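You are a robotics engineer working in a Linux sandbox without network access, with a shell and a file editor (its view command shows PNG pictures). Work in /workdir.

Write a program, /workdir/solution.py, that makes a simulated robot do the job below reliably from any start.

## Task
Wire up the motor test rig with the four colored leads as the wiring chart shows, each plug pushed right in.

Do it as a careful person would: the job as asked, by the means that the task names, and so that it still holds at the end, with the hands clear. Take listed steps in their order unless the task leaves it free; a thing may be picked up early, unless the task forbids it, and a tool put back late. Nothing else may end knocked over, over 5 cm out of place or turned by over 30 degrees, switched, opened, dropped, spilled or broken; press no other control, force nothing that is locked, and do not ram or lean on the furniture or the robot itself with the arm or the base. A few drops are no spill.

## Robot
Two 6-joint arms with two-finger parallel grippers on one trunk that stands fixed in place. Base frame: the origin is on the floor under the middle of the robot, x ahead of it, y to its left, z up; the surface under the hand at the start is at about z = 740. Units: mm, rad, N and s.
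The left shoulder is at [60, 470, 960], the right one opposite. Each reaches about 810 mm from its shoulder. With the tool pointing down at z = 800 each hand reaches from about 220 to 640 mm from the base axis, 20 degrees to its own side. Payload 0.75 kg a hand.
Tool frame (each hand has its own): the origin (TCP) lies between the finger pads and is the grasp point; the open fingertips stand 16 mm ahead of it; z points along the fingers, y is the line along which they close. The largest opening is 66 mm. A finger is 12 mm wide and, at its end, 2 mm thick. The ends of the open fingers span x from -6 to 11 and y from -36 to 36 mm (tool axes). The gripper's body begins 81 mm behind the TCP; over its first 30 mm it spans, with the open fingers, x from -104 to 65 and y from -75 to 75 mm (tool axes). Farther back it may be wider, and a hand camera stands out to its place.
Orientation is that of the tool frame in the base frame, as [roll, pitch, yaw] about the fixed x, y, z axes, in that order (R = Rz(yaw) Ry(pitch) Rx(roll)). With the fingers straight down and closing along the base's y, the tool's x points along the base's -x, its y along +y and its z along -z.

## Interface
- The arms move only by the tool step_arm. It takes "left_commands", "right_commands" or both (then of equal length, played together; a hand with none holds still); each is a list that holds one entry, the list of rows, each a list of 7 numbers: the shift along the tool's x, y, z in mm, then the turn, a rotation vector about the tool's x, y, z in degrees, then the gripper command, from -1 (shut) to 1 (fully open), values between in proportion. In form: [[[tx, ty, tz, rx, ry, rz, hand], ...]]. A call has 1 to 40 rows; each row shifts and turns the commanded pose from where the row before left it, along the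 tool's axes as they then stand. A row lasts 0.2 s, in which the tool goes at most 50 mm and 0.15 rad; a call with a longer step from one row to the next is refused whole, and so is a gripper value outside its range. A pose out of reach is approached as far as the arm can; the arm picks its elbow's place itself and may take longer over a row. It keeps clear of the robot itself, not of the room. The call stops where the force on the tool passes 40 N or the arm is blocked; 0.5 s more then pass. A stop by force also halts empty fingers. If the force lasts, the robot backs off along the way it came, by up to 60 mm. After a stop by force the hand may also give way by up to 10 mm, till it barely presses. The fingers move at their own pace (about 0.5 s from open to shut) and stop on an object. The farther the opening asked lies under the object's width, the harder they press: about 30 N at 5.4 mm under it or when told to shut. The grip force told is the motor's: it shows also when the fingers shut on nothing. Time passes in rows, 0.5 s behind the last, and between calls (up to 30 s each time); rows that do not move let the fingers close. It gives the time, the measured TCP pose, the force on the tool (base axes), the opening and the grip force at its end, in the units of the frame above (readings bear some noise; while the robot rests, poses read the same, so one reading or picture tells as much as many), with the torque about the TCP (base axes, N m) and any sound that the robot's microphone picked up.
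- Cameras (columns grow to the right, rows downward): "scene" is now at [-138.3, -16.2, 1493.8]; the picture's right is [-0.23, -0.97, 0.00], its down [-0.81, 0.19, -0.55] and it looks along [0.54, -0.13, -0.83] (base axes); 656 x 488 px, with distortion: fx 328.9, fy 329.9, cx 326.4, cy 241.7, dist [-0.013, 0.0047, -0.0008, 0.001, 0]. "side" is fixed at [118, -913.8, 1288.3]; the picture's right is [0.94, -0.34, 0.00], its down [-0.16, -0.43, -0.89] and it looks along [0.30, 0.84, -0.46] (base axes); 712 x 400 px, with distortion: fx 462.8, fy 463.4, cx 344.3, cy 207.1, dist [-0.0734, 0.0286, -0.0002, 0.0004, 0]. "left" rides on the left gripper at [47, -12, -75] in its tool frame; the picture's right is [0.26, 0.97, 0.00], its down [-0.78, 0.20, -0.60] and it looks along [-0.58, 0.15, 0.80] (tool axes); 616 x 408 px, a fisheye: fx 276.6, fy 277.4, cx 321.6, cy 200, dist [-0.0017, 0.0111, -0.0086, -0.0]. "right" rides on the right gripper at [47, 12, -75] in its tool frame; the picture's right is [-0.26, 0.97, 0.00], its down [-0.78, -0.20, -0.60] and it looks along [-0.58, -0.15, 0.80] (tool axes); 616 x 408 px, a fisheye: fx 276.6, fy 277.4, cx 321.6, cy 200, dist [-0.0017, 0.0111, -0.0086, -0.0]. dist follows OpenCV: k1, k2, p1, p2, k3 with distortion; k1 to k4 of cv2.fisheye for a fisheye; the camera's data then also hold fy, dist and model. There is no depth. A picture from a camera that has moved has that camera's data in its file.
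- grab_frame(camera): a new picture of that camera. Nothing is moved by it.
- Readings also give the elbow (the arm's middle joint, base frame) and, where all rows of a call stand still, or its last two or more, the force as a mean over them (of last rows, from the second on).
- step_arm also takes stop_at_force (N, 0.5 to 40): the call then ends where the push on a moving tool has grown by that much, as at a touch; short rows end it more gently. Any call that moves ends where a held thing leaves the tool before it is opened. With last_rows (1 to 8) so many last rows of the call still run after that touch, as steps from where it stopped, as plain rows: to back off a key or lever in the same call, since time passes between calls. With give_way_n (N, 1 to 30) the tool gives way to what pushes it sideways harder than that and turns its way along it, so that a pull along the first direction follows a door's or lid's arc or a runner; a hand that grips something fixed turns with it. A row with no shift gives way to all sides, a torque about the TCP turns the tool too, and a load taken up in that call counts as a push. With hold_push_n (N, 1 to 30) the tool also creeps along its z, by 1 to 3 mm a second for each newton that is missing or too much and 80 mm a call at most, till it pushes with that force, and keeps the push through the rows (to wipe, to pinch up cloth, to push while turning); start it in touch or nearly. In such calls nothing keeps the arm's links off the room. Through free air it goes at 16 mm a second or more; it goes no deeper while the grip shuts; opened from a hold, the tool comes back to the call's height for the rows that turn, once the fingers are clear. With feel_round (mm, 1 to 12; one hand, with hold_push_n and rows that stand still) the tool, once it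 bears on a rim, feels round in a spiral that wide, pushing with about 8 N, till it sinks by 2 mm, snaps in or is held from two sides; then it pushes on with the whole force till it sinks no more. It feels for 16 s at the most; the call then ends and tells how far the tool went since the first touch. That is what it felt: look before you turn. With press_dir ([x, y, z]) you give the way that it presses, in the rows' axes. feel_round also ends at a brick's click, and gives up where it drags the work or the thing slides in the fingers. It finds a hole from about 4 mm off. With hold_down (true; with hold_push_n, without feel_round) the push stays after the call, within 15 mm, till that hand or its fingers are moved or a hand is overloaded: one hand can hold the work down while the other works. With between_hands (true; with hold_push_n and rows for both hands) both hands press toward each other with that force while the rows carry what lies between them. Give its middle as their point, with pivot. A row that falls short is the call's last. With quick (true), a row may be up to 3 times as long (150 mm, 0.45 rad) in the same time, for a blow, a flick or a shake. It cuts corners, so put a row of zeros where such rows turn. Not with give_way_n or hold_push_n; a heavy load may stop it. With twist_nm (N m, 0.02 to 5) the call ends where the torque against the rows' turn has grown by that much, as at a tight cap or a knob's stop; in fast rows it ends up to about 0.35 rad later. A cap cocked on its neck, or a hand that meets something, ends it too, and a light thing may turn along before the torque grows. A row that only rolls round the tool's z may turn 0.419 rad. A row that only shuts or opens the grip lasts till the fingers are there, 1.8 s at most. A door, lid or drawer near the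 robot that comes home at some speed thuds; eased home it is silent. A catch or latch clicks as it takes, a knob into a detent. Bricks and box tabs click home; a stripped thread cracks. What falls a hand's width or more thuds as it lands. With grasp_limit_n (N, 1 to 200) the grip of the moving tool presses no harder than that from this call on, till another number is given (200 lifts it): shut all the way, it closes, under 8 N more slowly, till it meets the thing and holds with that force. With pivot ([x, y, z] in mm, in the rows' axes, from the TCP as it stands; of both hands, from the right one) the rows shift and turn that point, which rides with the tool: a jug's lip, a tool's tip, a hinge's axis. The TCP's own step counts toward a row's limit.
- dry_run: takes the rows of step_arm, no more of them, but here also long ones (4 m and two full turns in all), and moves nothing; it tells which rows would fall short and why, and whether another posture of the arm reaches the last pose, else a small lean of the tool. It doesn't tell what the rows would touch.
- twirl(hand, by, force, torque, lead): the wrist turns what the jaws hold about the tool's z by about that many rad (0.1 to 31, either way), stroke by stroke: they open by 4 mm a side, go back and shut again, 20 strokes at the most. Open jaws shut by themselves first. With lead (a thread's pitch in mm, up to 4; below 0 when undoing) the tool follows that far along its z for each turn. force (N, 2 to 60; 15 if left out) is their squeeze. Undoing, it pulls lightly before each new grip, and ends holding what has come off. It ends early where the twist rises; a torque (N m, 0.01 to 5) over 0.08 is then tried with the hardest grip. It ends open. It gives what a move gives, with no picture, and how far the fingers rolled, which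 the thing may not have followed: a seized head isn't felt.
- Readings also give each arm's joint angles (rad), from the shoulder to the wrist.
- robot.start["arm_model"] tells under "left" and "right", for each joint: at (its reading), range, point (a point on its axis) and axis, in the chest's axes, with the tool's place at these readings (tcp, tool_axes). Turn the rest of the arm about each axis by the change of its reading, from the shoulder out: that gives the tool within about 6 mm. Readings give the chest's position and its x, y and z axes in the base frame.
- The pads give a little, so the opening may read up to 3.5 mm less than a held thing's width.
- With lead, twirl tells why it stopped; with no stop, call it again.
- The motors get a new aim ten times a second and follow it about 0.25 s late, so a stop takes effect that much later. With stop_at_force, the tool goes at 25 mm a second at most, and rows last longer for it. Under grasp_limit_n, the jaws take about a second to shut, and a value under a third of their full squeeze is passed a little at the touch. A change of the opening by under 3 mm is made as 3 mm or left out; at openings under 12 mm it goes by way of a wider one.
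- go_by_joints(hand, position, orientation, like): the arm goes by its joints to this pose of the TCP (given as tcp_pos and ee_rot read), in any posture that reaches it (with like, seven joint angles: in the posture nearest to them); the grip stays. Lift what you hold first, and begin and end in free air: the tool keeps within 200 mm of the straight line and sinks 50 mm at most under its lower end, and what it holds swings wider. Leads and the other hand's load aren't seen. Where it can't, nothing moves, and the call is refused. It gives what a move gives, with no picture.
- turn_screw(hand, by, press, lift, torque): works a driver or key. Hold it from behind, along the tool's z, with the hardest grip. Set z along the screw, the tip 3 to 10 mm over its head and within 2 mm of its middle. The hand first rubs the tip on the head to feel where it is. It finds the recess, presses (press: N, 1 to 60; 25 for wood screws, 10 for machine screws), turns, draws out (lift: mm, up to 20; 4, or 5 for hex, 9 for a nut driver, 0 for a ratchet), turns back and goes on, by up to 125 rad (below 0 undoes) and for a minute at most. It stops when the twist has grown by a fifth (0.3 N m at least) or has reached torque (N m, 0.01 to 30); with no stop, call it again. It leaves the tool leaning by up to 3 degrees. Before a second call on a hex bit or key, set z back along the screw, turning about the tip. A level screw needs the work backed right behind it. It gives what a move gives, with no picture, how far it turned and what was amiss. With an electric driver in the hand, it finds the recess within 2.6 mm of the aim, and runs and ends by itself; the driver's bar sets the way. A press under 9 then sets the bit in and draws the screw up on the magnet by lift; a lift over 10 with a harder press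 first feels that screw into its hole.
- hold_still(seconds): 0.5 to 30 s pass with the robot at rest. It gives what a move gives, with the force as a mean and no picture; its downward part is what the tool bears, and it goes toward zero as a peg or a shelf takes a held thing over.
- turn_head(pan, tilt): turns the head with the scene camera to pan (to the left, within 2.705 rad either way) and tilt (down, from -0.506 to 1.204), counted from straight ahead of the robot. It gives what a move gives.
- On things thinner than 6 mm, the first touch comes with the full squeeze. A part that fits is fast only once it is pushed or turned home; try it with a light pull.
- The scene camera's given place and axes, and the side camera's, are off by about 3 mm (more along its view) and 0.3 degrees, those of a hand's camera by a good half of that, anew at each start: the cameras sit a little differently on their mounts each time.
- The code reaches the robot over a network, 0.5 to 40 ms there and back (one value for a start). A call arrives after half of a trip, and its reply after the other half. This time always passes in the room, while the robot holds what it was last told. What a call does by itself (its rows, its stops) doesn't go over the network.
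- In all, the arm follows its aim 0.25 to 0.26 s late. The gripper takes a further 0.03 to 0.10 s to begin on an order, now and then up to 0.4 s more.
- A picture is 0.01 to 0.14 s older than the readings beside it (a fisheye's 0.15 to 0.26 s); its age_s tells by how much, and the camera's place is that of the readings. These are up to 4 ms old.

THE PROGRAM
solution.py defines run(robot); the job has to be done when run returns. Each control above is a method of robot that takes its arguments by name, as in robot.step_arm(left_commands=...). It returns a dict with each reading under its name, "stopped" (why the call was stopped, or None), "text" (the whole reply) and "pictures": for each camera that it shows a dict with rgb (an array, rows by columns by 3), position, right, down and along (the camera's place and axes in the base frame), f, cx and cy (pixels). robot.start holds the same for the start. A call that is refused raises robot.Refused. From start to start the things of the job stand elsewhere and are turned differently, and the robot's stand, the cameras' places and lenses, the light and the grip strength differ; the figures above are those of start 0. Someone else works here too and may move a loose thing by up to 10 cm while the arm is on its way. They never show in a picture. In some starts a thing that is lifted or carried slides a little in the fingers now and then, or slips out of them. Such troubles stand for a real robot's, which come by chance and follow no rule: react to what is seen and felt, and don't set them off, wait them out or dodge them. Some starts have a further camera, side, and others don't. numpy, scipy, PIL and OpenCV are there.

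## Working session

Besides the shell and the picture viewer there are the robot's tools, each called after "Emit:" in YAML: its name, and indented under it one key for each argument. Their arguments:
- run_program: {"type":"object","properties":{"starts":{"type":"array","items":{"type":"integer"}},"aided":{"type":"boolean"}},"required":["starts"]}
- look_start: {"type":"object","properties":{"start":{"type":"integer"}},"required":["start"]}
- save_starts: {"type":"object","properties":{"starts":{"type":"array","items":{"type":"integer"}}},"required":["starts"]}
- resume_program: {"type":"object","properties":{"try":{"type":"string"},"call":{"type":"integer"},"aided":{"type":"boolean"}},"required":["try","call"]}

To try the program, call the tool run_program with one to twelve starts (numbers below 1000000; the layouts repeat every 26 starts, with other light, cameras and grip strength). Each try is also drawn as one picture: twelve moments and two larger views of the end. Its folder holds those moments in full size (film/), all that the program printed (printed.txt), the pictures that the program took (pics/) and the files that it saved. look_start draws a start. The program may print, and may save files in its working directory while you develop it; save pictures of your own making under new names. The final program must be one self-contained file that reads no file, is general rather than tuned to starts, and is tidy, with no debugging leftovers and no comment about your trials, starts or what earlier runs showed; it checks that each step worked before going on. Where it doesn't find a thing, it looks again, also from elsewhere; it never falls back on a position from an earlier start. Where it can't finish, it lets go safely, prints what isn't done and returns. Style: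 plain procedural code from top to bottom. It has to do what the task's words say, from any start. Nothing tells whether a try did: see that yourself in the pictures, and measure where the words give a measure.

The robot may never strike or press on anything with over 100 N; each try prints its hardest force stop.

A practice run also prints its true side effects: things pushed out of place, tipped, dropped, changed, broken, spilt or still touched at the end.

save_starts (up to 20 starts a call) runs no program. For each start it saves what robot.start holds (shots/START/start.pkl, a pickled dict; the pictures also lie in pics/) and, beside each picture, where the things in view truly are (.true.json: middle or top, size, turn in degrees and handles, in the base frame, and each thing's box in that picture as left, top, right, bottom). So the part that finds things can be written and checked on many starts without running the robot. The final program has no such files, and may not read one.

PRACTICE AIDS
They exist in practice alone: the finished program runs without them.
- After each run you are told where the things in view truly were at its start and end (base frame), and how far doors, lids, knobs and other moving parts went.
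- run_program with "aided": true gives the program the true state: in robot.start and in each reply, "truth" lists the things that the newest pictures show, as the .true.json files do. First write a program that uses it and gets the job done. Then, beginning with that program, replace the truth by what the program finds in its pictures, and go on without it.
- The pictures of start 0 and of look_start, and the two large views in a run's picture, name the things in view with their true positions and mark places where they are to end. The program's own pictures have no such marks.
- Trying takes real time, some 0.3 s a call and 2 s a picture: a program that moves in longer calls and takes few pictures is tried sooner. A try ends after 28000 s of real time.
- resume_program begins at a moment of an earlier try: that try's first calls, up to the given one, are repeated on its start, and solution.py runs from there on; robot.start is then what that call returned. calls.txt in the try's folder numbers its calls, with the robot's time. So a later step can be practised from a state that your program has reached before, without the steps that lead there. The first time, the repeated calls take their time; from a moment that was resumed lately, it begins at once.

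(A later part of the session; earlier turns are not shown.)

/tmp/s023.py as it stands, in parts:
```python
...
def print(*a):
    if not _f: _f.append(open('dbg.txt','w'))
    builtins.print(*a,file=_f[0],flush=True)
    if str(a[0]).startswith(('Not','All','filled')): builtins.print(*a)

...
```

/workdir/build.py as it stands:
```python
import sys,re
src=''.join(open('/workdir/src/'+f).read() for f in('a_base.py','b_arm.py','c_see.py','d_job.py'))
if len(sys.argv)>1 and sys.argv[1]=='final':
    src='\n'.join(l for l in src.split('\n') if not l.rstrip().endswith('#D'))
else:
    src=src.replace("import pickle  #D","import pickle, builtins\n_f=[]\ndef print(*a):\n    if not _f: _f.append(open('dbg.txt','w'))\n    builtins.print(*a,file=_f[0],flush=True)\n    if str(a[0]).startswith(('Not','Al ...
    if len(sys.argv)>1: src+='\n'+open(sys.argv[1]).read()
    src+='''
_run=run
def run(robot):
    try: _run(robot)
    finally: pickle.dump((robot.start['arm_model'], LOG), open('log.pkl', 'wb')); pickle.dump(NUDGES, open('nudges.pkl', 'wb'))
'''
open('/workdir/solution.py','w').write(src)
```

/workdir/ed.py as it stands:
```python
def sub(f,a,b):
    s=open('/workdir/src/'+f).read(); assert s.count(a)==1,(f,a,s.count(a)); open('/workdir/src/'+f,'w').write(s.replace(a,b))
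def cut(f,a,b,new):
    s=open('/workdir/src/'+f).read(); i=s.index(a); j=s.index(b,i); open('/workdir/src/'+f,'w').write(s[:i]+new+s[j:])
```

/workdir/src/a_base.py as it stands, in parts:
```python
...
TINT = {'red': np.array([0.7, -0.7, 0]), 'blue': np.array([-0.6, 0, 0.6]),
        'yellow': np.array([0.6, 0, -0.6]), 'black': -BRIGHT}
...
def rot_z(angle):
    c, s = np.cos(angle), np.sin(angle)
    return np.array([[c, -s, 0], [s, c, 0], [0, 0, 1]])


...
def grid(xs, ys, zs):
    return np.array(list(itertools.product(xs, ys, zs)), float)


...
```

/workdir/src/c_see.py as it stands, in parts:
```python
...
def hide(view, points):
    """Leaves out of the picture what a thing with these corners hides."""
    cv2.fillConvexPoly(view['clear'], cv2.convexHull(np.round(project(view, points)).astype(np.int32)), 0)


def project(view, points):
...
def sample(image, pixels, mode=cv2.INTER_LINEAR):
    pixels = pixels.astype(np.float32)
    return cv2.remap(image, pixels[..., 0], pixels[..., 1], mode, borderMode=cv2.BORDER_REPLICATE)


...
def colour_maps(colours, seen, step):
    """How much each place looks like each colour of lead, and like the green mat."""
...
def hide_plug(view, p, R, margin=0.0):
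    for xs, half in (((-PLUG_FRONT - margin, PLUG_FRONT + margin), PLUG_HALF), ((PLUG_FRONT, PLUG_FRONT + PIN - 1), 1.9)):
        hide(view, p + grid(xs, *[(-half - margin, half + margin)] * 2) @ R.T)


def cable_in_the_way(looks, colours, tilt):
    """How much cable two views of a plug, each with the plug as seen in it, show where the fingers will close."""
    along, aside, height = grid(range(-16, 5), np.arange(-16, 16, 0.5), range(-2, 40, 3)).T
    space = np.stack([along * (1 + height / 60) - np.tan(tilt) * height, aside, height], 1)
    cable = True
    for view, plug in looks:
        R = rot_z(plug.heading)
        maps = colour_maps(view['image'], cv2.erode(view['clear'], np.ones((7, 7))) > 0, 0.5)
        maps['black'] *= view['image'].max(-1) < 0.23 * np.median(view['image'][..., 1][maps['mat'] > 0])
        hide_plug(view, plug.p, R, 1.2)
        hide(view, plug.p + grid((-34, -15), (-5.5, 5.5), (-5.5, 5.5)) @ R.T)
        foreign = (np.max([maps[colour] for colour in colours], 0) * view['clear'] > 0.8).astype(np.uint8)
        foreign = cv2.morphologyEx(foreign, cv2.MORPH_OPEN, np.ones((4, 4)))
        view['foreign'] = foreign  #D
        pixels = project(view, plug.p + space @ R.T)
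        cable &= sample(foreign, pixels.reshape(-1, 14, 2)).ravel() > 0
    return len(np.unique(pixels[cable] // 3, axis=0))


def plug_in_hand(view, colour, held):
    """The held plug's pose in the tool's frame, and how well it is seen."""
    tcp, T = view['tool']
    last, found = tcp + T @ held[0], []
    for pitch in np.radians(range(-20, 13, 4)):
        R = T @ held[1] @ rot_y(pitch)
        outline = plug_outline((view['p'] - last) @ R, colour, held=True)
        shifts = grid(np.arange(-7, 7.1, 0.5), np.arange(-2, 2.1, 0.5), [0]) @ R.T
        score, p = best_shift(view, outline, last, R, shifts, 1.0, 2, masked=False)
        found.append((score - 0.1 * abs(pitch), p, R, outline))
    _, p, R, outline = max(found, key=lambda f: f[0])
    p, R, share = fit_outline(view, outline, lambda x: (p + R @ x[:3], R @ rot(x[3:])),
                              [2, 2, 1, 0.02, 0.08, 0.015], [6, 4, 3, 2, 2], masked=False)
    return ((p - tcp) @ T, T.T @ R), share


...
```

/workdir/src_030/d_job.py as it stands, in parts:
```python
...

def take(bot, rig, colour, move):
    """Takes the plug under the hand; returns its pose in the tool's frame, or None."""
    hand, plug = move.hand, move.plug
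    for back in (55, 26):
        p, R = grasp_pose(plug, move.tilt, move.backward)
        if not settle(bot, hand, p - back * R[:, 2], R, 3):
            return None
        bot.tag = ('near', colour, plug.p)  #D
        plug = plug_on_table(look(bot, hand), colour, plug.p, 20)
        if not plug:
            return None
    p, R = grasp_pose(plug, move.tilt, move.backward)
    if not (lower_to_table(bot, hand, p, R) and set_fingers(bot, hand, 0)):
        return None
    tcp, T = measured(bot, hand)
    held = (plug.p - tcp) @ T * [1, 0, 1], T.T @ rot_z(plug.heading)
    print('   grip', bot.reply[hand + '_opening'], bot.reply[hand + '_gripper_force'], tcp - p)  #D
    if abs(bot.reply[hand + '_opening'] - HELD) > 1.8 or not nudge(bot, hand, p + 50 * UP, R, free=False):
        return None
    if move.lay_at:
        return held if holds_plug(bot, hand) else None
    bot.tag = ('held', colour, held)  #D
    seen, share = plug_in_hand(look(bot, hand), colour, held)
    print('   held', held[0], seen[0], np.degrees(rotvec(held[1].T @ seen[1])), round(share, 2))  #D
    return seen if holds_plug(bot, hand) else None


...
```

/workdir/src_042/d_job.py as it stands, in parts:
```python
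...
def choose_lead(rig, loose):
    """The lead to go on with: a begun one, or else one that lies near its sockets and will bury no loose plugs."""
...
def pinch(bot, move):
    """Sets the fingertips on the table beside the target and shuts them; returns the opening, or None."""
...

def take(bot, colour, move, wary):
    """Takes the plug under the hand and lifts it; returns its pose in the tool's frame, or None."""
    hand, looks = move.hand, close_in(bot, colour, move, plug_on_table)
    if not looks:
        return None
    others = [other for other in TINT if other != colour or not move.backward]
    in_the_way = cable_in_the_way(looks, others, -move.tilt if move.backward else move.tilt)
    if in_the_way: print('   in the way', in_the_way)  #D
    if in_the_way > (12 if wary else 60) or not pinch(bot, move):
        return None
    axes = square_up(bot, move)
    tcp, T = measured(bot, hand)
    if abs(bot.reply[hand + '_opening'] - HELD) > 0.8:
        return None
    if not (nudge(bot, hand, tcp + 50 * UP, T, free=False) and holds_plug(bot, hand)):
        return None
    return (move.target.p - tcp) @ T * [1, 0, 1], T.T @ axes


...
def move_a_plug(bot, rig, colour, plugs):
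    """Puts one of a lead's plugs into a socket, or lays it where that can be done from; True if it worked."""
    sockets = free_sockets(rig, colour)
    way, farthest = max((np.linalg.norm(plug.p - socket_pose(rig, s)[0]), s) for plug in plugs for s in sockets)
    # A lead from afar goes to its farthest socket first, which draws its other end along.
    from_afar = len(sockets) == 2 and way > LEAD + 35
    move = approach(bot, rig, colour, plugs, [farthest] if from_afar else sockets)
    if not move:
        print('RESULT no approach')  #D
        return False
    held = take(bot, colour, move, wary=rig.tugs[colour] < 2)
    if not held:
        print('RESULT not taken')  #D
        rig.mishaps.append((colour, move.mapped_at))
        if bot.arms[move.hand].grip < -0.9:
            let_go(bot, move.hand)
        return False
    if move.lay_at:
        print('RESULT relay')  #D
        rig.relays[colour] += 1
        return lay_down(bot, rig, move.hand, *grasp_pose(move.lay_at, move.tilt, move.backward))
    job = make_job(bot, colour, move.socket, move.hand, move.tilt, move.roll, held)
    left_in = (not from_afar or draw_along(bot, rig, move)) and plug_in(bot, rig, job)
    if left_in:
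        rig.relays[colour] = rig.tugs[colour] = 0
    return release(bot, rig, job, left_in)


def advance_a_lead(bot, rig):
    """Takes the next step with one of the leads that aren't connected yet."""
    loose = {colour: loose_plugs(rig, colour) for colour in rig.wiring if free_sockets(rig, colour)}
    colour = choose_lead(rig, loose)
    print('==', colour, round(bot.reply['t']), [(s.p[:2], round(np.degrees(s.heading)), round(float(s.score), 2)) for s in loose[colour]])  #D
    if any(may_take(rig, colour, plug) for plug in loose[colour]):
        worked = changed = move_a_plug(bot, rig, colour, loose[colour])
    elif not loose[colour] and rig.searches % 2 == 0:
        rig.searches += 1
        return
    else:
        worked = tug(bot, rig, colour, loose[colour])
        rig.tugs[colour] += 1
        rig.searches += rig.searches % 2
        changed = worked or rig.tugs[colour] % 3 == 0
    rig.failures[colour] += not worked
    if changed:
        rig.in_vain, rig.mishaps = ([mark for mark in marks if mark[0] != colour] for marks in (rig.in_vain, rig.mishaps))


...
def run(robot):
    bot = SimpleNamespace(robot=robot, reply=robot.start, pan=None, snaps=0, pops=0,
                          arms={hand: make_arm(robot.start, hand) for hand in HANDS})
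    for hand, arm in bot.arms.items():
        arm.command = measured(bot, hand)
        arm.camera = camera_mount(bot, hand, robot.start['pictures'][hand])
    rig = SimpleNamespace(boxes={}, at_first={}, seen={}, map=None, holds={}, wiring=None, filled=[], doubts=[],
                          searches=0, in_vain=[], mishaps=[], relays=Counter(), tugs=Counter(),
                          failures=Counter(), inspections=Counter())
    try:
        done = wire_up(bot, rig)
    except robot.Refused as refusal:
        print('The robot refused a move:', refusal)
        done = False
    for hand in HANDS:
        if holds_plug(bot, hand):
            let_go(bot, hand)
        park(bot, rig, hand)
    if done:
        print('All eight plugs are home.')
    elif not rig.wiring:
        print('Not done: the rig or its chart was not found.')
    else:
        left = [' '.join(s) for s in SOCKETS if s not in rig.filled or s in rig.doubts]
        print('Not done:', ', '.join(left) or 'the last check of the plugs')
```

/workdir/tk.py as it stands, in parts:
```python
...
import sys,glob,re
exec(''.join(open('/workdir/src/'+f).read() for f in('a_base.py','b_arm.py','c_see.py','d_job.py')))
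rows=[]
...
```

```bash
cd /workdir; python - <<'E'
from ed import *
cut('c_see.py',"def cable_in_the_way(","def plug_in_hand(",'''def cables_in_the_way(looks, colours, tilt):
    """How much cable of each colour two views of a plug show where the fingers will close."""
    along, aside, height = grid(range(-16, 5), np.arange(-16, 16, 0.5), range(-2, 40, 3)).T
    space = np.stack([along * (1 + height / 60) - np.tan(tilt) * height, aside, height], 1)
    cables = dict.fromkeys(colours, True)
    for view, plug in looks:
        R = rot_z(plug.heading)
        maps = colour_maps(view['image'], cv2.erode(view['clear'], np.ones((7, 7))) > 0, 0.5)
        maps['black'] *= view['image'].max(-1) < 0.23 * np.median(view['image'][..., 1][maps['mat'] > 0])
        hide_plug(view, plug.p, R, 1.2)
        hide(view, plug.p + grid((-34, -15), (-5.5, 5.5), (-5.5, 5.5)) @ R.T)
        pixels = project(view, plug.p + space @ R.T)
        for colour in colours:
            cable = (maps[colour] * view['clear'] > 0.8).astype(np.uint8)
            cable = cv2.morphologyEx(cable, cv2.MORPH_OPEN, np.ones((4, 4)))
            cables[colour] &= sample(cable, pixels.reshape(-1, 14, 2)).ravel() > 0
    return {colour: len(np.unique(pixels[cable] // 3, axis=0)) for colour, cable in cables.items()}


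''')
sub('d_job.py','def take(bot, colour, move, wary):','def take(bot, rig, colour, move):')
sub('d_job.py',"""    in_the_way = cable_in_the_way(looks, others, -move.tilt if move.backward else move.tilt)
    if in_the_way: print('   in the way', in_the_way)  #D
    if in_the_way > (12 if wary else 60) or not pinch(bot, move):
        return None
""","""    cables = cables_in_the_way(looks, others, -move.tilt if move.backward else move.tilt)
    if any(cables.values()): print('   in the way', {c: n for c, n in cables.items() if n})  #D
    if sum(cables.values()) > (12 if rig.tugs[colour] < 2 else 60):
        rig.in_the_way = max(cables, key=cables.get)
        return None
    if not pinch(bot, move):
        return None
""")
sub('d_job.py',"take(bot, colour, move, wary=rig.tugs[colour] < 2)","take(bot, rig, colour, move)")
sub('d_job.py',"""    colour = choose_lead(rig, loose)
""","""    colour = rig.in_the_way if rig.in_the_way in loose else choose_lead(rig, loose)
    rig.in_the_way, filled = None, len(rig.filled)
""")
sub('d_job.py',"""    if changed:
        rig.in_vain, rig.mishaps = ([mark for mark in marks if mark[0] != colour] for marks in (rig.in_vain, rig.mishaps))
""","""    stirred = list(TINT) if len(rig.filled) > filled else [colour] * changed
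    rig.in_vain = [mark for mark in rig.in_vain if mark[0] not in stirred]
    rig.mishaps = [mark for mark in rig.mishaps if mark[0] not in stirred]
""")
sub('d_job.py',"searches=0, in_vain=[],","searches=0, in_the_way=None, in_vain=[],")
E
grep -n "cut" ed.py; sed -n '/^def cables_in_the_way/,/^def plug_in_hand/p' src/c_see.py | tail -5; cat nv.py | head -30
```

```text
3:def cut(f,a,b,new):
            cables[colour] &= sample(cable, pixels.reshape(-1, 14, 2)).ravel() > 0
    return {colour: len(np.unique(pixels[cable] // 3, axis=0)) for colour, cable in cables.items()}


def plug_in_hand(view, colour, held):
"python nv.py RUN/S/i .. best table fit drawn"
from lv import *
import io,contextlib
ims=[]
for a in sys.argv[1:]:
    r,s,i=a.split('/'); e=load(f'{r}_start{s}')[int(i)]
    with contextlib.redirect_stdout(io.StringIO()): v,o=redo(e)
    v['dbg']=[]; x=315 if e['camera']=='left' else 325; k=2.5
    im=draw(v,k,None,False)
    if o:
        R=rot_z(o.heading)@rot_y(o.pitch)@rot([o.roll,0,0])
        for y,z in((1,1),(1,-1),(-1,-1),(-1,1)):
            u=(project(v,o.p+grid([-15,15],[5*y],[5*z])@R.T)+.5)*k; cv2.line(im,tuple(u[0].astype(int)),tuple(u[1].astype(int)),(0,255,255),1)
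        u=(project(v,o.p+grid([-33,33],[0],[0])@R.T)+.5)*k
        for q in u: cv2.circle(im,tuple(q.astype(int)),3,(255,0,255),1)
    im=np.ascontiguousarray(im[int(40*k):int(200*k),int((x-55)*k):int((x+55)*k)]); cv2.putText(im,a,(3,14),0,.5,(255,255,0),1); ims.append(im)
mont(ims,'/workdir/v/a.png',6)
```

```bash
cd /workdir; python build.py && cp -r src src_043 && python -c "import solution"
```

```text
(no output)
```

Emit:
run_program:
  starts: [56,64,114,116,159,118,131,152,122,145,106,138]
  aided: true

```text
start 56: the program ran to its end; ended at 991 s after 697 calls; force stops 0; side effects: none; picture: runs/047_start56/film.png
truly, at the start (base frame, mm): red lead middle [292.0, 38.0, 743.0]; red plug middle [408.0, 57.0, 745.0], turned -104.0 degrees; red plug middle [387.0, -30.0, 745.0], turned -104.0 degrees; black lead middle [300.0, -411.0, 743.0]; black plug middle [377.0, -323.0, 745.0], turned -64.0 degrees; black plug middle [417.0, -403.0, 745.0], turned -64.0 degrees; yellow lead middle [247.0, 101.0, 744.0]; yellow plug middle [323.0, 189.0, 745.0], turned -63.0 degrees; yellow plug middle [364.0, 110.0, 746.0], turned -65.0 degrees; blue lead middle [326.0, -231.0, 743.0]; blue plug middle [404.0, -144.0, 745.0], turned -64.0 degrees; blue plug middle [442.0, -225.0, 745.0], turned -64.0 degrees; bench supply middle [550.0, 105.0, 796.0], turned -97.0 degrees; motor stand middle [568.0, -289.0, 806.0], turned -100.0 degrees; speed controller middle [560.0, -88.0, 789.0], turned -88.0 degrees; distance sensor middle [418.0, 375.0, 763.0], turned -90.0 degrees
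truly, at the end (base frame, mm): red lead middle [376.0, 36.0, 760.0]; red plug middle [476.0, 94.0, 780.0], turned -98.0 degrees; red plug middle [482.0, -24.0, 780.0], turned -86.0 degrees; black lead middle [392.0, 39.0, 766.0]; black plug middle [483.0, 137.0, 780.0], turned -97.0 degrees; black plug middle [486.0, -68.0, 780.0], turned -85.0 degrees; yellow lead middle [389.0, -204.0, 767.0]; yellow plug middle [490.0, -296.0, 780.0], turned -67.0 degrees; yellow plug middle [490.0, -123.0, 780.0], turned 95.0 degrees; blue lead middle [390.0, -206.0, 761.0]; blue plug middle [493.0, -167.0, 780.0], turned -86.0 degrees; blue plug middle [498.0, -253.0, 780.0], turned -101.0 degrees; rover controller middle [289.0, 403.0, 749.0], turned -98.0 degrees; gear motor middle [288.0, 498.0, 751.0], turned -175.0 degrees; distance sensor middle [418.0, 375.0, 763.0], turned -90.0 degrees; lithium cell middle [424.0, 432.0, 755.0], turned -90.0 degrees
All eight plugs are home.

start 64: the program ran to its end; ended at 1554 s after 1127 calls; force stops 0; side effects: none; picture: runs/047_start64/film.png
truly, at the start (base frame, mm): red lead middle [332.0, -51.0, 744.0]; red plug middle [439.0, 7.0, 745.0], turned -81.0 degrees; red plug middle [441.0, -88.0, 745.0], turned -85.0 degrees; black lead middle [343.0, -387.0, 743.0]; black plug middle [435.0, -314.0, 745.0], turned -74.0 degrees; black plug middle [460.0, -400.0, 745.0], turned -74.0 degrees; yellow lead middle [337.0, 186.0, 743.0]; yellow plug middle [451.0, 160.0, 745.0], turned -125.0 degrees; yellow plug middle [399.0, 87.0, 745.0], turned -125.0 degrees; blue lead middle [309.0, -129.0, 744.0]; blue plug middle [426.0, -131.0, 746.0], turned -112.0 degrees; blue plug middle [389.0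, -215.0, 745.0], turned -116.0 degrees; bench supply middle [577.0, 114.0, 796.0], turned -85.0 degrees; speed controller middle [599.0, -98.0, 789.0], turned -90.0 degrees; distance sensor middle [468.0, 375.0, 763.0], turned -90.0 degrees; rover controller middle [339.0, 403.0, 749.0], turned -98.0 degrees
truly, at the end (base frame, mm): red lead middle [417.0, 17.0, 760.0]; red plug middle [509.0, 97.0, 780.0], turned -89.0 degrees; red plug middle [526.0, -43.0, 780.0], turned -81.0 degrees; black lead middle [435.0, 24.0, 768.0]; black plug middle [509.0, 141.0, 780.0], turned 91.0 degrees; black plug middle [532.0, -86.0, 780.0], turned -82.0 degrees; yellow lead middle [444.0, -236.0, 764.0]; yellow plug middle [540.0, -142.0, 780.0], turned -89.0 degrees; yellow plug middle [546.0, -323.0, 780.0], turned -105.0 degrees; blue lead middle [477.0, -200.0, 768.0]; blue plug middle [547.0, -185.0, 780.0], turned -81.0 degrees; blue plug middle [556.0, -280.0, 780.0], turned -105.0 degrees; rover controller middle [339.0, 403.0, 749.0], turned -98.0 degrees; gear motor middle [338.0, 498.0, 751.0], turned -175.0 degrees; distance sensor middle [468.0, 375.0, 763.0], turned -90.0 degrees; lithium cell middle [474.0, 432.0, 755.0], turned -90.0 degrees
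truly, parts that move: motor pinion turns from 0 (shut) to 360 (open) degrees: 0 at the start, 0 to 0 on the way, 0 at the end
All eight plugs are home.

start 114: the program ran to its end; ended at 993 s after 726 calls; force stops 0; side effects: none; picture: runs/047_start114/film.png
truly, at the start (base frame, mm): red lead middle [263.0, 84.0, 743.0]; red plug middle [359.0, 153.0, 745.0], turned -77.0 degrees; red plug middle [379.0, 65.0, 745.0], turned -77.0 degrees; black lead middle [340.0, -237.0, 743.0]; black plug middle [448.0, -191.0, 745.0], turned -89.0 degrees; black plug middle [449.0, -281.0, 745.0], turned -89.0 degrees; yellow lead middle [276.0, 278.0, 743.0]; yellow plug middle [392.0, 293.0, 745.0], turned -105.0 degrees; yellow plug middle [369.0, 206.0, 745.0], turned -105.0 degrees; blue lead middle [275.0, -94.0, 743.0]; blue plug middle [356.0, -9.0, 745.0], turned -66.0 degrees; blue plug middle [392.0, -91.0, 745.0], turned -66.0 degrees; bench supply middle [544.0, 238.0, 796.0], turned -90.0 degrees; speed controller middle [555.0, 38.0, 789.0], turned -91.0 degrees; distance sensor middle [418.0, 525.0, 763.0], turned -90.0 degrees; rover wheel middle [498.0, 528.0, 775.0], turned -180.0 degrees
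truly, at the end (base frame, mm): red lead middle [370.0, 160.0, 762.0]; red plug middle [471.0, 217.0, 780.0], turned -90.0 degrees; red plug middle [479.0, 111.0, 780.0], turned -91.0 degrees; black lead middle [378.0, 165.0, 767.0]; black plug middle [472.0, 261.0, 780.0], turned -90.0 degrees; black plug middle [479.0, 67.0, 780.0], turned -91.0 degrees; yellow lead middle [394.0, -90.0, 765.0]; yellow plug middle [499.0, -180.0, 780.0], turned 89.0 degrees; yellow plug middle [478.0, 11.0, 780.0], turned 89.0 degrees; blue lead middle [384.0, -88.0, 760.0]; blue plug middle [477.0, -33.0, 780.0], turned -91.0 degrees; blue plug middle [500.0, -136.0, 780.0], turned -91.0 degrees; red thumb nut middle [434.0, -558.0, 837.0], turned -90.0 degrees; distance sensor middle [418.0, 525.0, 763.0], turned -90.0 degrees; rover controller middle [289.0, 553.0, 749.0], turned -98.0 degrees; motor pinion middle [434.0, -588.0, 781.0], turned to 0.0 degrees (shut 0.0, open 360.0)
truly, parts that move: motor pinion turns from 0 (shut) to 360 (open) degrees: 0 at the start, 0 to 0 on the way, 0 at the end
All eight plugs are home.

start 116: the program ran to its end; ended at 1159 s after 851 calls; force stops 0; side effects: none; picture: runs/047_start116/film.png
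truly, at the start (base frame, mm): red lead middle [332.0, -51.0, 744.0]; red plug middle [439.0, 7.0, 745.0], turned -81.0 degrees; red plug middle [441.0, -88.0, 745.0], turned -85.0 degrees; black lead middle [343.0, -387.0, 743.0]; black plug middle [435.0, -314.0, 745.0], turned -74.0 degrees; black plug middle [460.0, -400.0, 745.0], turned -74.0 degrees; yellow lead middle [337.0, 186.0, 743.0]; yellow plug middle [451.0, 160.0, 745.0], turned -125.0 degrees; yellow plug middle [399.0, 87.0, 745.0], turned -125.0 degrees; blue lead middle [309.0, -129.0, 744.0]; blue plug middle [426.0, -131.0, 746.0], turned -112.0 degrees; blue plug middle [389.0, -215.0, 745.0], turned -116.0 degrees; bench supply middle [577.0, 114.0, 796.0], turned -85.0 degrees; motor stand middle [613.0, -320.0, 806.0], turned -99.0 degrees; speed controller middle [599.0, -98.0, 789.0], turned -90.0 degrees; distance sensor middle [468.0, 375.0, 763.0], turned -90.0 degrees
truly, at the end (base frame, mm): red lead middle [415.0, 25.0, 760.0]; red plug middle [507.0, 86.0, 780.0], turned -85.0 degrees; red plug middle [530.0, -27.0, 780.0], turned -91.0 degrees; black lead middle [431.0, 12.0, 767.0]; black plug middle [529.0, -71.0, 780.0], turned -28.0 degrees; black plug middle [503.0, 130.0, 780.0], turned -85.0 degrees; yellow lead middle [440.0, -237.0, 766.0]; yellow plug middle [535.0, -339.0, 780.0], turned 85.0 degrees; yellow plug middle [528.0, -127.0, 780.0], turned -96.0 degrees; blue lead middle [431.0, -231.0, 759.0]; blue plug middle [528.0, -171.0, 780.0], turned -91.0 degrees; blue plug middle [540.0, -295.0, 780.0], turned -95.0 degrees; rover controller middle [339.0, 403.0, 749.0], turned -98.0 degrees; gear motor middle [338.0, 498.0, 751.0], turned -175.0 degrees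; distance sensor middle [468.0, 375.0, 763.0], turned -90.0 degrees; lithium cell middle [474.0, 432.0, 755.0], turned -90.0 degrees
All eight plugs are home.

start 159: the program ran to its end; ended at 917 s after 675 calls; force stops 0; side effects: none; picture: runs/047_start159/film.png
truly, at the start (base frame, mm): red lead middle [324.0, 43.0, 744.0]; red plug middle [431.0, 90.0, 745.0], turned -89.0 degrees; red plug middle [433.0, 0.0, 745.0], turned -89.0 degrees; black lead middle [260.0, -199.0, 743.0]; black plug middle [376.0, -218.0, 745.0], turned -122.0 degrees; black plug middle [328.0, -295.0, 745.0], turned -122.0 degrees; yellow lead middle [316.0, 277.0, 743.0]; yellow plug middle [432.0, 259.0, 745.0], turned -122.0 degrees; yellow plug middle [385.0, 182.0, 745.0], turned -122.0 degrees; blue lead middle [309.0, 14.0, 743.0]; blue plug middle [422.0, 50.0, 745.0], turned -91.0 degrees; blue plug middle [412.0, -39.0, 745.0], turned -97.0 degrees; motor stand middle [544.0, -236.0, 806.0], turned -116.0 degrees; bench supply middle [569.0, 198.0, 796.0], turned -85.0 degrees; speed controller middle [563.0, 3.0, 789.0], turned -89.0 degrees; distance sensor middle [418.0, 475.0, 763.0], turned -90.0 degrees
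truly, at the end (base frame, mm): red lead middle [388.0, 120.0, 761.0]; red plug middle [500.0, 170.0, 780.0], turned -85.0 degrees; red plug middle [486.0, 70.0, 780.0], turned -88.0 degrees; black lead middle [394.0, 120.0, 765.0]; black plug middle [496.0, 214.0, 780.0], turned -85.0 degrees; black plug middle [488.0, 26.0, 780.0], turned -88.0 degrees; yellow lead middle [381.0, -112.0, 764.0]; yellow plug middle [466.0, -222.0, 780.0], turned 64.0 degrees; yellow plug middle [491.0, -30.0, 780.0], turned 93.0 degrees; blue lead middle [386.0, -112.0, 763.0]; blue plug middle [493.0, -74.0, 780.0], turned -88.0 degrees; blue plug middle [485.0, -182.0, 780.0], turned -116.0 degrees; rover controller middle [289.0, 503.0, 749.0], turned -98.0 degrees; distance sensor middle [418.0, 475.0, 763.0], turned -90.0 degrees; red thumb nut middle [434.0, -608.0, 837.0], turned -90.0 degrees; lithium cell middle [424.0, 532.0, 755.0], turned -90.0 degrees
truly, parts that move: motor pinion turns from 0 (shut) to 360 (open) degrees: 0 at the start, 0 to 0 on the way, 0 at the end
All eight plugs are home.

start 118: the program ran to its end; ended at 937 s after 689 calls; force stops 0; side effects: none; picture: runs/047_start118/film.png
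truly, at the start (base frame, mm): red lead middle [309.0, 55.0, 743.0]; red plug middle [420.0, 93.0, 745.0], turned -94.0 degrees; red plug middle [414.0, 3.0, 745.0], turned -94.0 degrees; black lead middle [383.0, -300.0, 743.0]; black plug middle [478.0, -231.0, 745.0], turned -77.0 degrees; black plug middle [499.0, -319.0, 745.0], turned -77.0 degrees; yellow lead middle [315.0, 192.0, 743.0]; yellow plug middle [418.0, 249.0, 745.0], turned -84.0 degrees; yellow plug middle [428.0, 160.0, 745.0], turned -84.0 degrees; blue lead middle [303.0, -108.0, 743.0]; blue plug middle [396.0, -37.0, 745.0], turned -75.0 degrees; blue plug middle [419.0, -124.0, 745.0], turned -75.0 degrees; motor stand middle [598.0, -197.0, 806.0], turned -90.0 degrees; bench supply middle [601.0, 195.0, 796.0], turned -101.0 degrees; speed controller middle [572.0, 2.0, 789.0], turned -89.0 degrees; distance sensor middle [468.0, 475.0, 763.0], turned -90.0 degrees
truly, at the end (base frame, mm): red lead middle [410.0, 151.0, 761.0]; red plug middle [527.0, 190.0, 780.0], turned -102.0 degrees; red plug middle [494.0, 73.0, 780.0], turned -89.0 degrees; black lead middle [424.0, 144.0, 769.0]; black plug middle [495.0, 29.0, 780.0], turned 91.0 degrees; black plug middle [536.0, 233.0, 780.0], turned 78.0 degrees; yellow lead middle [414.0, -135.0, 766.0]; yellow plug middle [521.0, -219.0, 780.0], turned 90.0 degrees; yellow plug middle [495.0, -27.0, 780.0], turned 91.0 degrees; blue lead middle [405.0, -126.0, 759.0]; blue plug middle [495.0, -71.0, 780.0], turned -89.0 degrees; blue plug middle [522.0, -175.0, 780.0], turned -90.0 degrees; rover controller middle [339.0, 503.0, 749.0], turned -98.0 degrees; distance sensor middle [468.0, 475.0, 763.0], turned -90.0 degrees; gear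 motor middle [338.0, 598.0, 751.0], turned -175.0 degrees; red thumb nut middle [484.0, -608.0, 837.0], turned -90.0 degrees
All eight plugs are home.

start 131: the program ran to its end; ended at 1804 s after 1226 calls; force stops 0; side effects: none; picture: runs/047_start131/film.png
truly, at the start (base frame, mm): red lead middle [283.0, -22.0, 743.0]; red plug middle [373.0, 52.0, 745.0], turned -73.0 degrees; red plug middle [399.0, -34.0, 745.0], turned -73.0 degrees; black lead middle [298.0, -318.0, 743.0]; black plug middle [406.0, -273.0, 745.0], turned -90.0 degrees; black plug middle [406.0, -363.0, 745.0], turned -90.0 degrees; yellow lead middle [287.0, 221.0, 743.0]; yellow plug middle [404.0, 234.0, 745.0], turned -106.0 degrees; yellow plug middle [379.0, 148.0, 745.0], turned -106.0 degrees; blue lead middle [262.0, -165.0, 743.0]; blue plug middle [379.0, -152.0, 745.0], turned -106.0 degrees; blue plug middle [354.0, -238.0, 745.0], turned -106.0 degrees; bench supply middle [520.0, 104.0, 796.0], turned -91.0 degrees; speed controller middle [534.0, -88.0, 789.0], turned -93.0 degrees; motor stand middle [555.0, -300.0, 806.0], turned -93.0 degrees; distance sensor middle [418.0, 375.0, 763.0], turned -90.0 degrees
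truly, at the end (base frame, mm): red lead middle [373.0, 23.0, 763.0]; red plug middle [453.0, 74.0, 780.0], turned -87.0 degrees; red plug middle [501.0, -15.0, 780.0], turned -98.0 degrees; black lead middle [431.0, 2.0, 787.0]; black plug middle [494.0, -59.0, 780.0], turned 79.0 degrees; black plug middle [451.0, 118.0, 780.0], turned -87.0 degrees; yellow lead middle [390.0, -216.0, 764.0]; yellow plug middle [487.0, -114.0, 780.0], turned -102.0 degrees; yellow plug middle [477.0, -317.0, 780.0], turned -94.0 degrees; blue lead middle [377.0, -208.0, 759.0]; blue plug middle [481.0, -158.0, 780.0], turned -98.0 degrees; blue plug middle [480.0, -273.0, 780.0], turned -94.0 degrees; rover controller middle [289.0, 403.0, 749.0], turned -98.0 degrees; gear motor middle [288.0, 498.0, 751.0], turned -175.0 degrees; distance sensor middle [418.0, 375.0, 763.0], turned -90.0 degrees; lithium cell middle [424.0, 432.0, 755.0], turned -90.0 degrees
All eight plugs are home.

start 152: the program ran to its end; ended at 923 s after 663 calls; force stops 0; side effects: none; picture: runs/047_start152/film.png
truly, at the start (base frame, mm): red lead middle [283.0, 61.0, 743.0]; red plug middle [394.0, 98.0, 745.0], turned -94.0 degrees; red plug middle [388.0, 8.0, 745.0], turned -94.0 degrees; black lead middle [302.0, -264.0, 744.0]; black plug middle [416.0, -236.0, 746.0], turned -99.0 degrees; black plug middle [402.0, -326.0, 745.0], turned -99.0 degrees; yellow lead middle [291.0, 255.0, 743.0]; yellow plug middle [389.0, 321.0, 745.0], turned -78.0 degrees; yellow plug middle [407.0, 233.0, 745.0], turned -78.0 degrees; blue lead middle [344.0, -182.0, 743.0]; blue plug middle [428.0, -100.0, 745.0], turned -69.0 degrees; blue plug middle [461.0, -184.0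, 745.0], turned -68.0 degrees; bench supply middle [537.0, 213.0, 796.0], turned -87.0 degrees; speed controller middle [549.0, 2.0, 789.0], turned -90.0 degrees; motor stand middle [583.0, -218.0, 806.0], turned -101.0 degrees; distance sensor middle [418.0, 475.0, 763.0], turned -90.0 degrees
truly, at the end (base frame, mm): red lead middle [365.0, 133.0, 762.0]; red plug middle [466.0, 189.0, 780.0], turned -88.0 degrees; red plug middle [472.0, 74.0, 780.0], turned -90.0 degrees; black lead middle [387.0, 141.0, 768.0]; black plug middle [464.0, 233.0, 780.0], turned 93.0 degrees; black plug middle [472.0, 30.0, 780.0], turned 90.0 degrees; yellow lead middle [400.0, -140.0, 765.0]; yellow plug middle [472.0, -26.0, 780.0], turned 64.0 degrees; yellow plug middle [507.0, -235.0, 780.0], turned -97.0 degrees; blue lead middle [389.0, -136.0, 760.0]; blue plug middle [472.0, -70.0, 780.0], turned -90.0 degrees; blue plug middle [512.0, -192.0, 780.0], turned -97.0 degrees; rover controller middle [289.0, 503.0, 749.0], turned -98.0 degrees; distance sensor middle [418.0, 475.0, 763.0], turned -90.0 degrees; red thumb nut middle [434.0, -608.0, 837.0], turned -90.0 degrees; lithium cell middle [424.0, 532.0, 755.0], turned -90.0 degrees
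truly, parts that move: motor pinion turns from 0 (shut) to 360 (open) degrees: 0 at the start, 0 to 0 on the way, 0 at the end
All eight plugs are home.

start 122: the program ran to its end; ended at 1302 s after 977 calls; force stops 0; side effects: none; picture: runs/047_start122/film.png
truly, at the start (base frame, mm): red lead middle [272.0, 150.0, 744.0]; red plug middle [385.0, 167.0, 745.0], turned -102.0 degrees; red plug middle [372.0, 95.0, 745.0], turned -99.0 degrees; black lead middle [308.0, -201.0, 743.0]; black plug middle [408.0, -139.0, 745.0], turned -81.0 degrees; black plug middle [422.0, -228.0, 745.0], turned -81.0 degrees; yellow lead middle [313.0, 167.0, 743.0]; yellow plug middle [413.0, 229.0, 745.0], turned -82.0 degrees; yellow plug middle [427.0, 140.0, 745.0], turned -81.0 degrees; blue lead middle [307.0, -7.0, 743.0]; blue plug middle [424.0, 7.0, 745.0], turned -106.0 degrees; blue plug middle [399.0, -80.0, 745.0], turned -106.0 degrees; speed controller middle [559.0, 54.0, 789.0], turned -83.0 degrees; bench supply middle [557.0, 284.0, 796.0], turned -56.0 degrees; motor stand middle [554.0, -155.0, 806.0], turned -94.0 degrees
truly, at the end (base frame, mm): red lead middle [401.0, 146.0, 761.0]; red plug middle [510.0, 226.0, 780.0], turned -56.0 degrees; red plug middle [491.0, 118.0, 780.0], turned -78.0 degrees; black lead middle [418.0, 156.0, 770.0]; black plug middle [486.0, 262.0, 780.0], turned 124.0 degrees; black plug middle [499.0, 75.0, 780.0], turned 102.0 degrees; yellow lead middle [399.0, -73.0, 761.0]; yellow plug middle [511.0, 20.0, 780.0], turned -78.0 degrees; yellow plug middle [477.0, -178.0, 780.0], turned -92.0 degrees; blue lead middle [401.0, -62.0, 761.0]; blue plug middle [520.0, -23.0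, 780.0], turned -78.0 degrees; blue plug middle [479.0, -134.0, 780.0], turned -92.0 degrees; distance sensor middle [418.0, 525.0, 763.0], turned -90.0 degrees; rover controller middle [289.0, 553.0, 749.0], turned -98.0 degrees; motor pinion middle [434.0, -588.0, 781.0], turned to 0.0 degrees (shut 0.0, open 360.0); lithium cell middle [424.0, 582.0, 755.0], turned -90.0 degrees
truly, parts that move: motor pinion turns from 0 (shut) to 360 (open) degrees: 0 at the start, 0 to 0 on the way, 0 at the end
All eight plugs are home.

start 145: the program ran to its end; ended at 936 s after 710 calls; force stops 0; side effects: none; picture: runs/047_start145/film.png
truly, at the start (base frame, mm): red lead middle [284.0, 59.0, 743.0]; red plug middle [390.0, 108.0, 745.0], turned -88.0 degrees; red plug middle [394.0, 18.0, 745.0], turned -88.0 degrees; black lead middle [299.0, -341.0, 743.0]; black plug middle [372.0, -249.0, 745.0], turned -61.0 degrees; black plug middle [415.0, -328.0, 745.0], turned -61.0 degrees; yellow lead middle [339.0, 348.0, 743.0]; yellow plug middle [456.0, 352.0, 745.0], turned -111.0 degrees; yellow plug middle [425.0, 268.0, 745.0], turned -111.0 degrees; blue lead middle [311.0, -82.0, 743.0]; blue plug middle [413.0, -25.0, 745.0], turned -84.0 degrees; blue plug middle [423.0, -114.0, 745.0], turned -84.0 degrees; bench supply middle [570.0, 208.0, 796.0], turned -94.0 degrees; speed controller middle [580.0, -9.0, 789.0], turned -99.0 degrees; distance sensor middle [418.0, 475.0, 763.0], turned -90.0 degrees; rover wheel middle [498.0, 478.0, 775.0], turned -180.0 degrees
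truly, at the end (base frame, mm): red lead middle [402.0, 135.0, 759.0]; red plug middle [497.0, 192.0, 780.0], turned -94.0 degrees; red plug middle [515.0, 74.0, 780.0], turned -99.0 degrees; black lead middle [412.0, 147.0, 765.0]; black plug middle [501.0, 236.0, 780.0], turned -95.0 degrees; black plug middle [507.0, 31.0, 780.0], turned -89.0 degrees; yellow lead middle [410.0, -130.0, 766.0]; yellow plug middle [500.0, -25.0, 780.0], turned 36.0 degrees; yellow plug middle [501.0, -228.0, 780.0], turned -91.0 degrees; blue lead middle [394.0, -125.0, 760.0]; blue plug middle [493.0, -68.0, 780.0], turned -99.0 degrees; blue plug middle [502.0, -184.0, 780.0], turned -91.0 degrees; rover controller middle [289.0, 503.0, 749.0], turned -98.0 degrees; distance sensor middle [418.0, 475.0, 763.0], turned -90.0 degrees; red thumb nut middle [434.0, -608.0, 837.0], turned -90.0 degrees; lithium cell middle [424.0, 532.0, 755.0], turned -90.0 degrees
truly, parts that move: motor pinion turns from 0 (shut) to 360 (open) degrees: 0 at the start, 0 to 0 on the way, 0 at the end
All eight plugs are home.

start 106: the program ran to its end; ended at 939 s after 704 calls; force stops 0; side effects: none; picture: runs/047_start106/film.png
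truly, at the start (base frame, mm): red lead middle [267.0, 127.0, 743.0]; red plug middle [383.0, 112.0, 745.0], turned -120.0 degrees; red plug middle [338.0, 34.0, 745.0], turned -120.0 degrees; black lead middle [359.0, -348.0, 743.0]; black plug middle [429.0, -253.0, 745.0], turned -59.0 degrees; black plug middle [476.0, -331.0, 745.0], turned -59.0 degrees; yellow lead middle [304.0, 310.0, 743.0]; yellow plug middle [420.0, 297.0, 745.0], turned -119.0 degrees; yellow plug middle [377.0, 218.0, 745.0], turned -119.0 degrees; blue lead middle [314.0, -152.0, 743.0]; blue plug middle [401.0, -73.0, 745.0], turned -70.0 degrees; blue plug middle [431.0, -157.0, 745.0], turned -70.0 degrees; bench supply middle [569.0, 204.0, 796.0], turned -67.0 degrees; speed controller middle [532.0, -7.0, 789.0], turned -91.0 degrees; motor stand middle [568.0, -216.0, 806.0], turned -103.0 degrees; distance sensor middle [418.0, 475.0, 763.0], turned -90.0 degrees
truly, at the end (base frame, mm): red lead middle [385.0, 124.0, 760.0]; red plug middle [510.0, 159.0, 780.0], turned -68.0 degrees; red plug middle [456.0, 66.0, 780.0], turned -91.0 degrees; black lead middle [376.0, 112.0, 765.0]; black plug middle [456.0, 22.0, 780.0], turned 89.0 degrees; black plug middle [494.0, 200.0, 780.0], turned 111.0 degrees; yellow lead middle [376.0, -134.0, 765.0]; yellow plug middle [490.0, -227.0, 780.0], turned 80.0 degrees; yellow plug middle [454.0, -34.0, 780.0], turned 89.0 degrees; blue lead middle [371.0, -132.0, 760.0]; blue plug middle [453.0, -78.0, 780.0], turned -91.0 degrees; blue plug middle [497.0, -184.0, 780.0], turned -100.0 degrees; rover controller middle [289.0, 503.0, 749.0], turned -98.0 degrees; distance sensor middle [418.0, 475.0, 763.0], turned -90.0 degrees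; red thumb nut middle [434.0, -608.0, 837.0], turned -90.0 degrees; lithium cell middle [424.0, 532.0, 755.0], turned -90.0 degrees
truly, parts that move: motor pinion turns from 0 (shut) to 360 (open) degrees: 0 at the start, 0 to 0 on the way, 0 at the end
All eight plugs are home.

start 138: the program ran to its end; ended at 1015 s after 732 calls; force stops 0; side effects: none; picture: runs/047_start138/film.png
truly, at the start (base frame, mm): red lead middle [295.0, 116.0, 743.0]; red plug middle [403.0, 162.0, 745.0], turned -90.0 degrees; red plug middle [403.0, 72.0, 745.0], turned -90.0 degrees; black lead middle [245.0, -268.0, 743.0]; black plug middle [340.0, -199.0, 745.0], turned -76.0 degrees; black plug middle [361.0, -287.0, 745.0], turned -76.0 degrees; yellow lead middle [270.0, 314.0, 743.0]; yellow plug middle [387.0, 307.0, 745.0], turned -116.0 degrees; yellow plug middle [348.0, 226.0, 745.0], turned -116.0 degrees; blue lead middle [314.0, 7.0, 743.0]; blue plug middle [431.0, 0.0, 745.0], turned -116.0 degrees; blue plug middle [392.0, -81.0, 745.0], turned -116.0 degrees; motor stand middle [518.0, -183.0, 806.0], turned -89.0 degrees; bench supply middle [549.0, 206.0, 796.0], turned -87.0 degrees; speed controller middle [548.0, 13.0, 789.0], turned -89.0 degrees
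truly, at the end (base frame, mm): red lead middle [371.0, 132.0, 760.0]; red plug middle [478.0, 185.0, 780.0], turned -89.0 degrees; red plug middle [472.0, 83.0, 780.0], turned -88.0 degrees; black lead middle [381.0, 142.0, 765.0]; black plug middle [478.0, 229.0, 780.0], turned -89.0 degrees; black plug middle [474.0, 39.0, 780.0], turned 157.0 degrees; yellow lead middle [362.0, -110.0, 770.0]; yellow plug middle [475.0, -17.0, 780.0], turned -94.0 degrees; yellow plug middle [443.0, -208.0, 780.0], turned -89.0 degrees; blue lead middle [355.0, -111.0, 762.0]; blue plug middle [476.0, -61.0, 780.0], turned -88.0 degrees; blue plug middle [441.0, -164.0, 780.0], turned -88.0 degrees; rover controller middle [289.0, 503.0, 749.0], turned -98.0 degrees; distance sensor middle [418.0, 475.0, 763.0], turned -90.0 degrees; red thumb nut middle [434.0, -608.0, 837.0], turned -90.0 degrees; lithium cell middle [424.0, 532.0, 755.0], turned -90.0 degrees
truly, parts that move: motor pinion turns from 0 (shut) to 360 (open) degrees: 0 at the start, 0 to 0 on the way, 0 at the end
All eight plugs are home.
```

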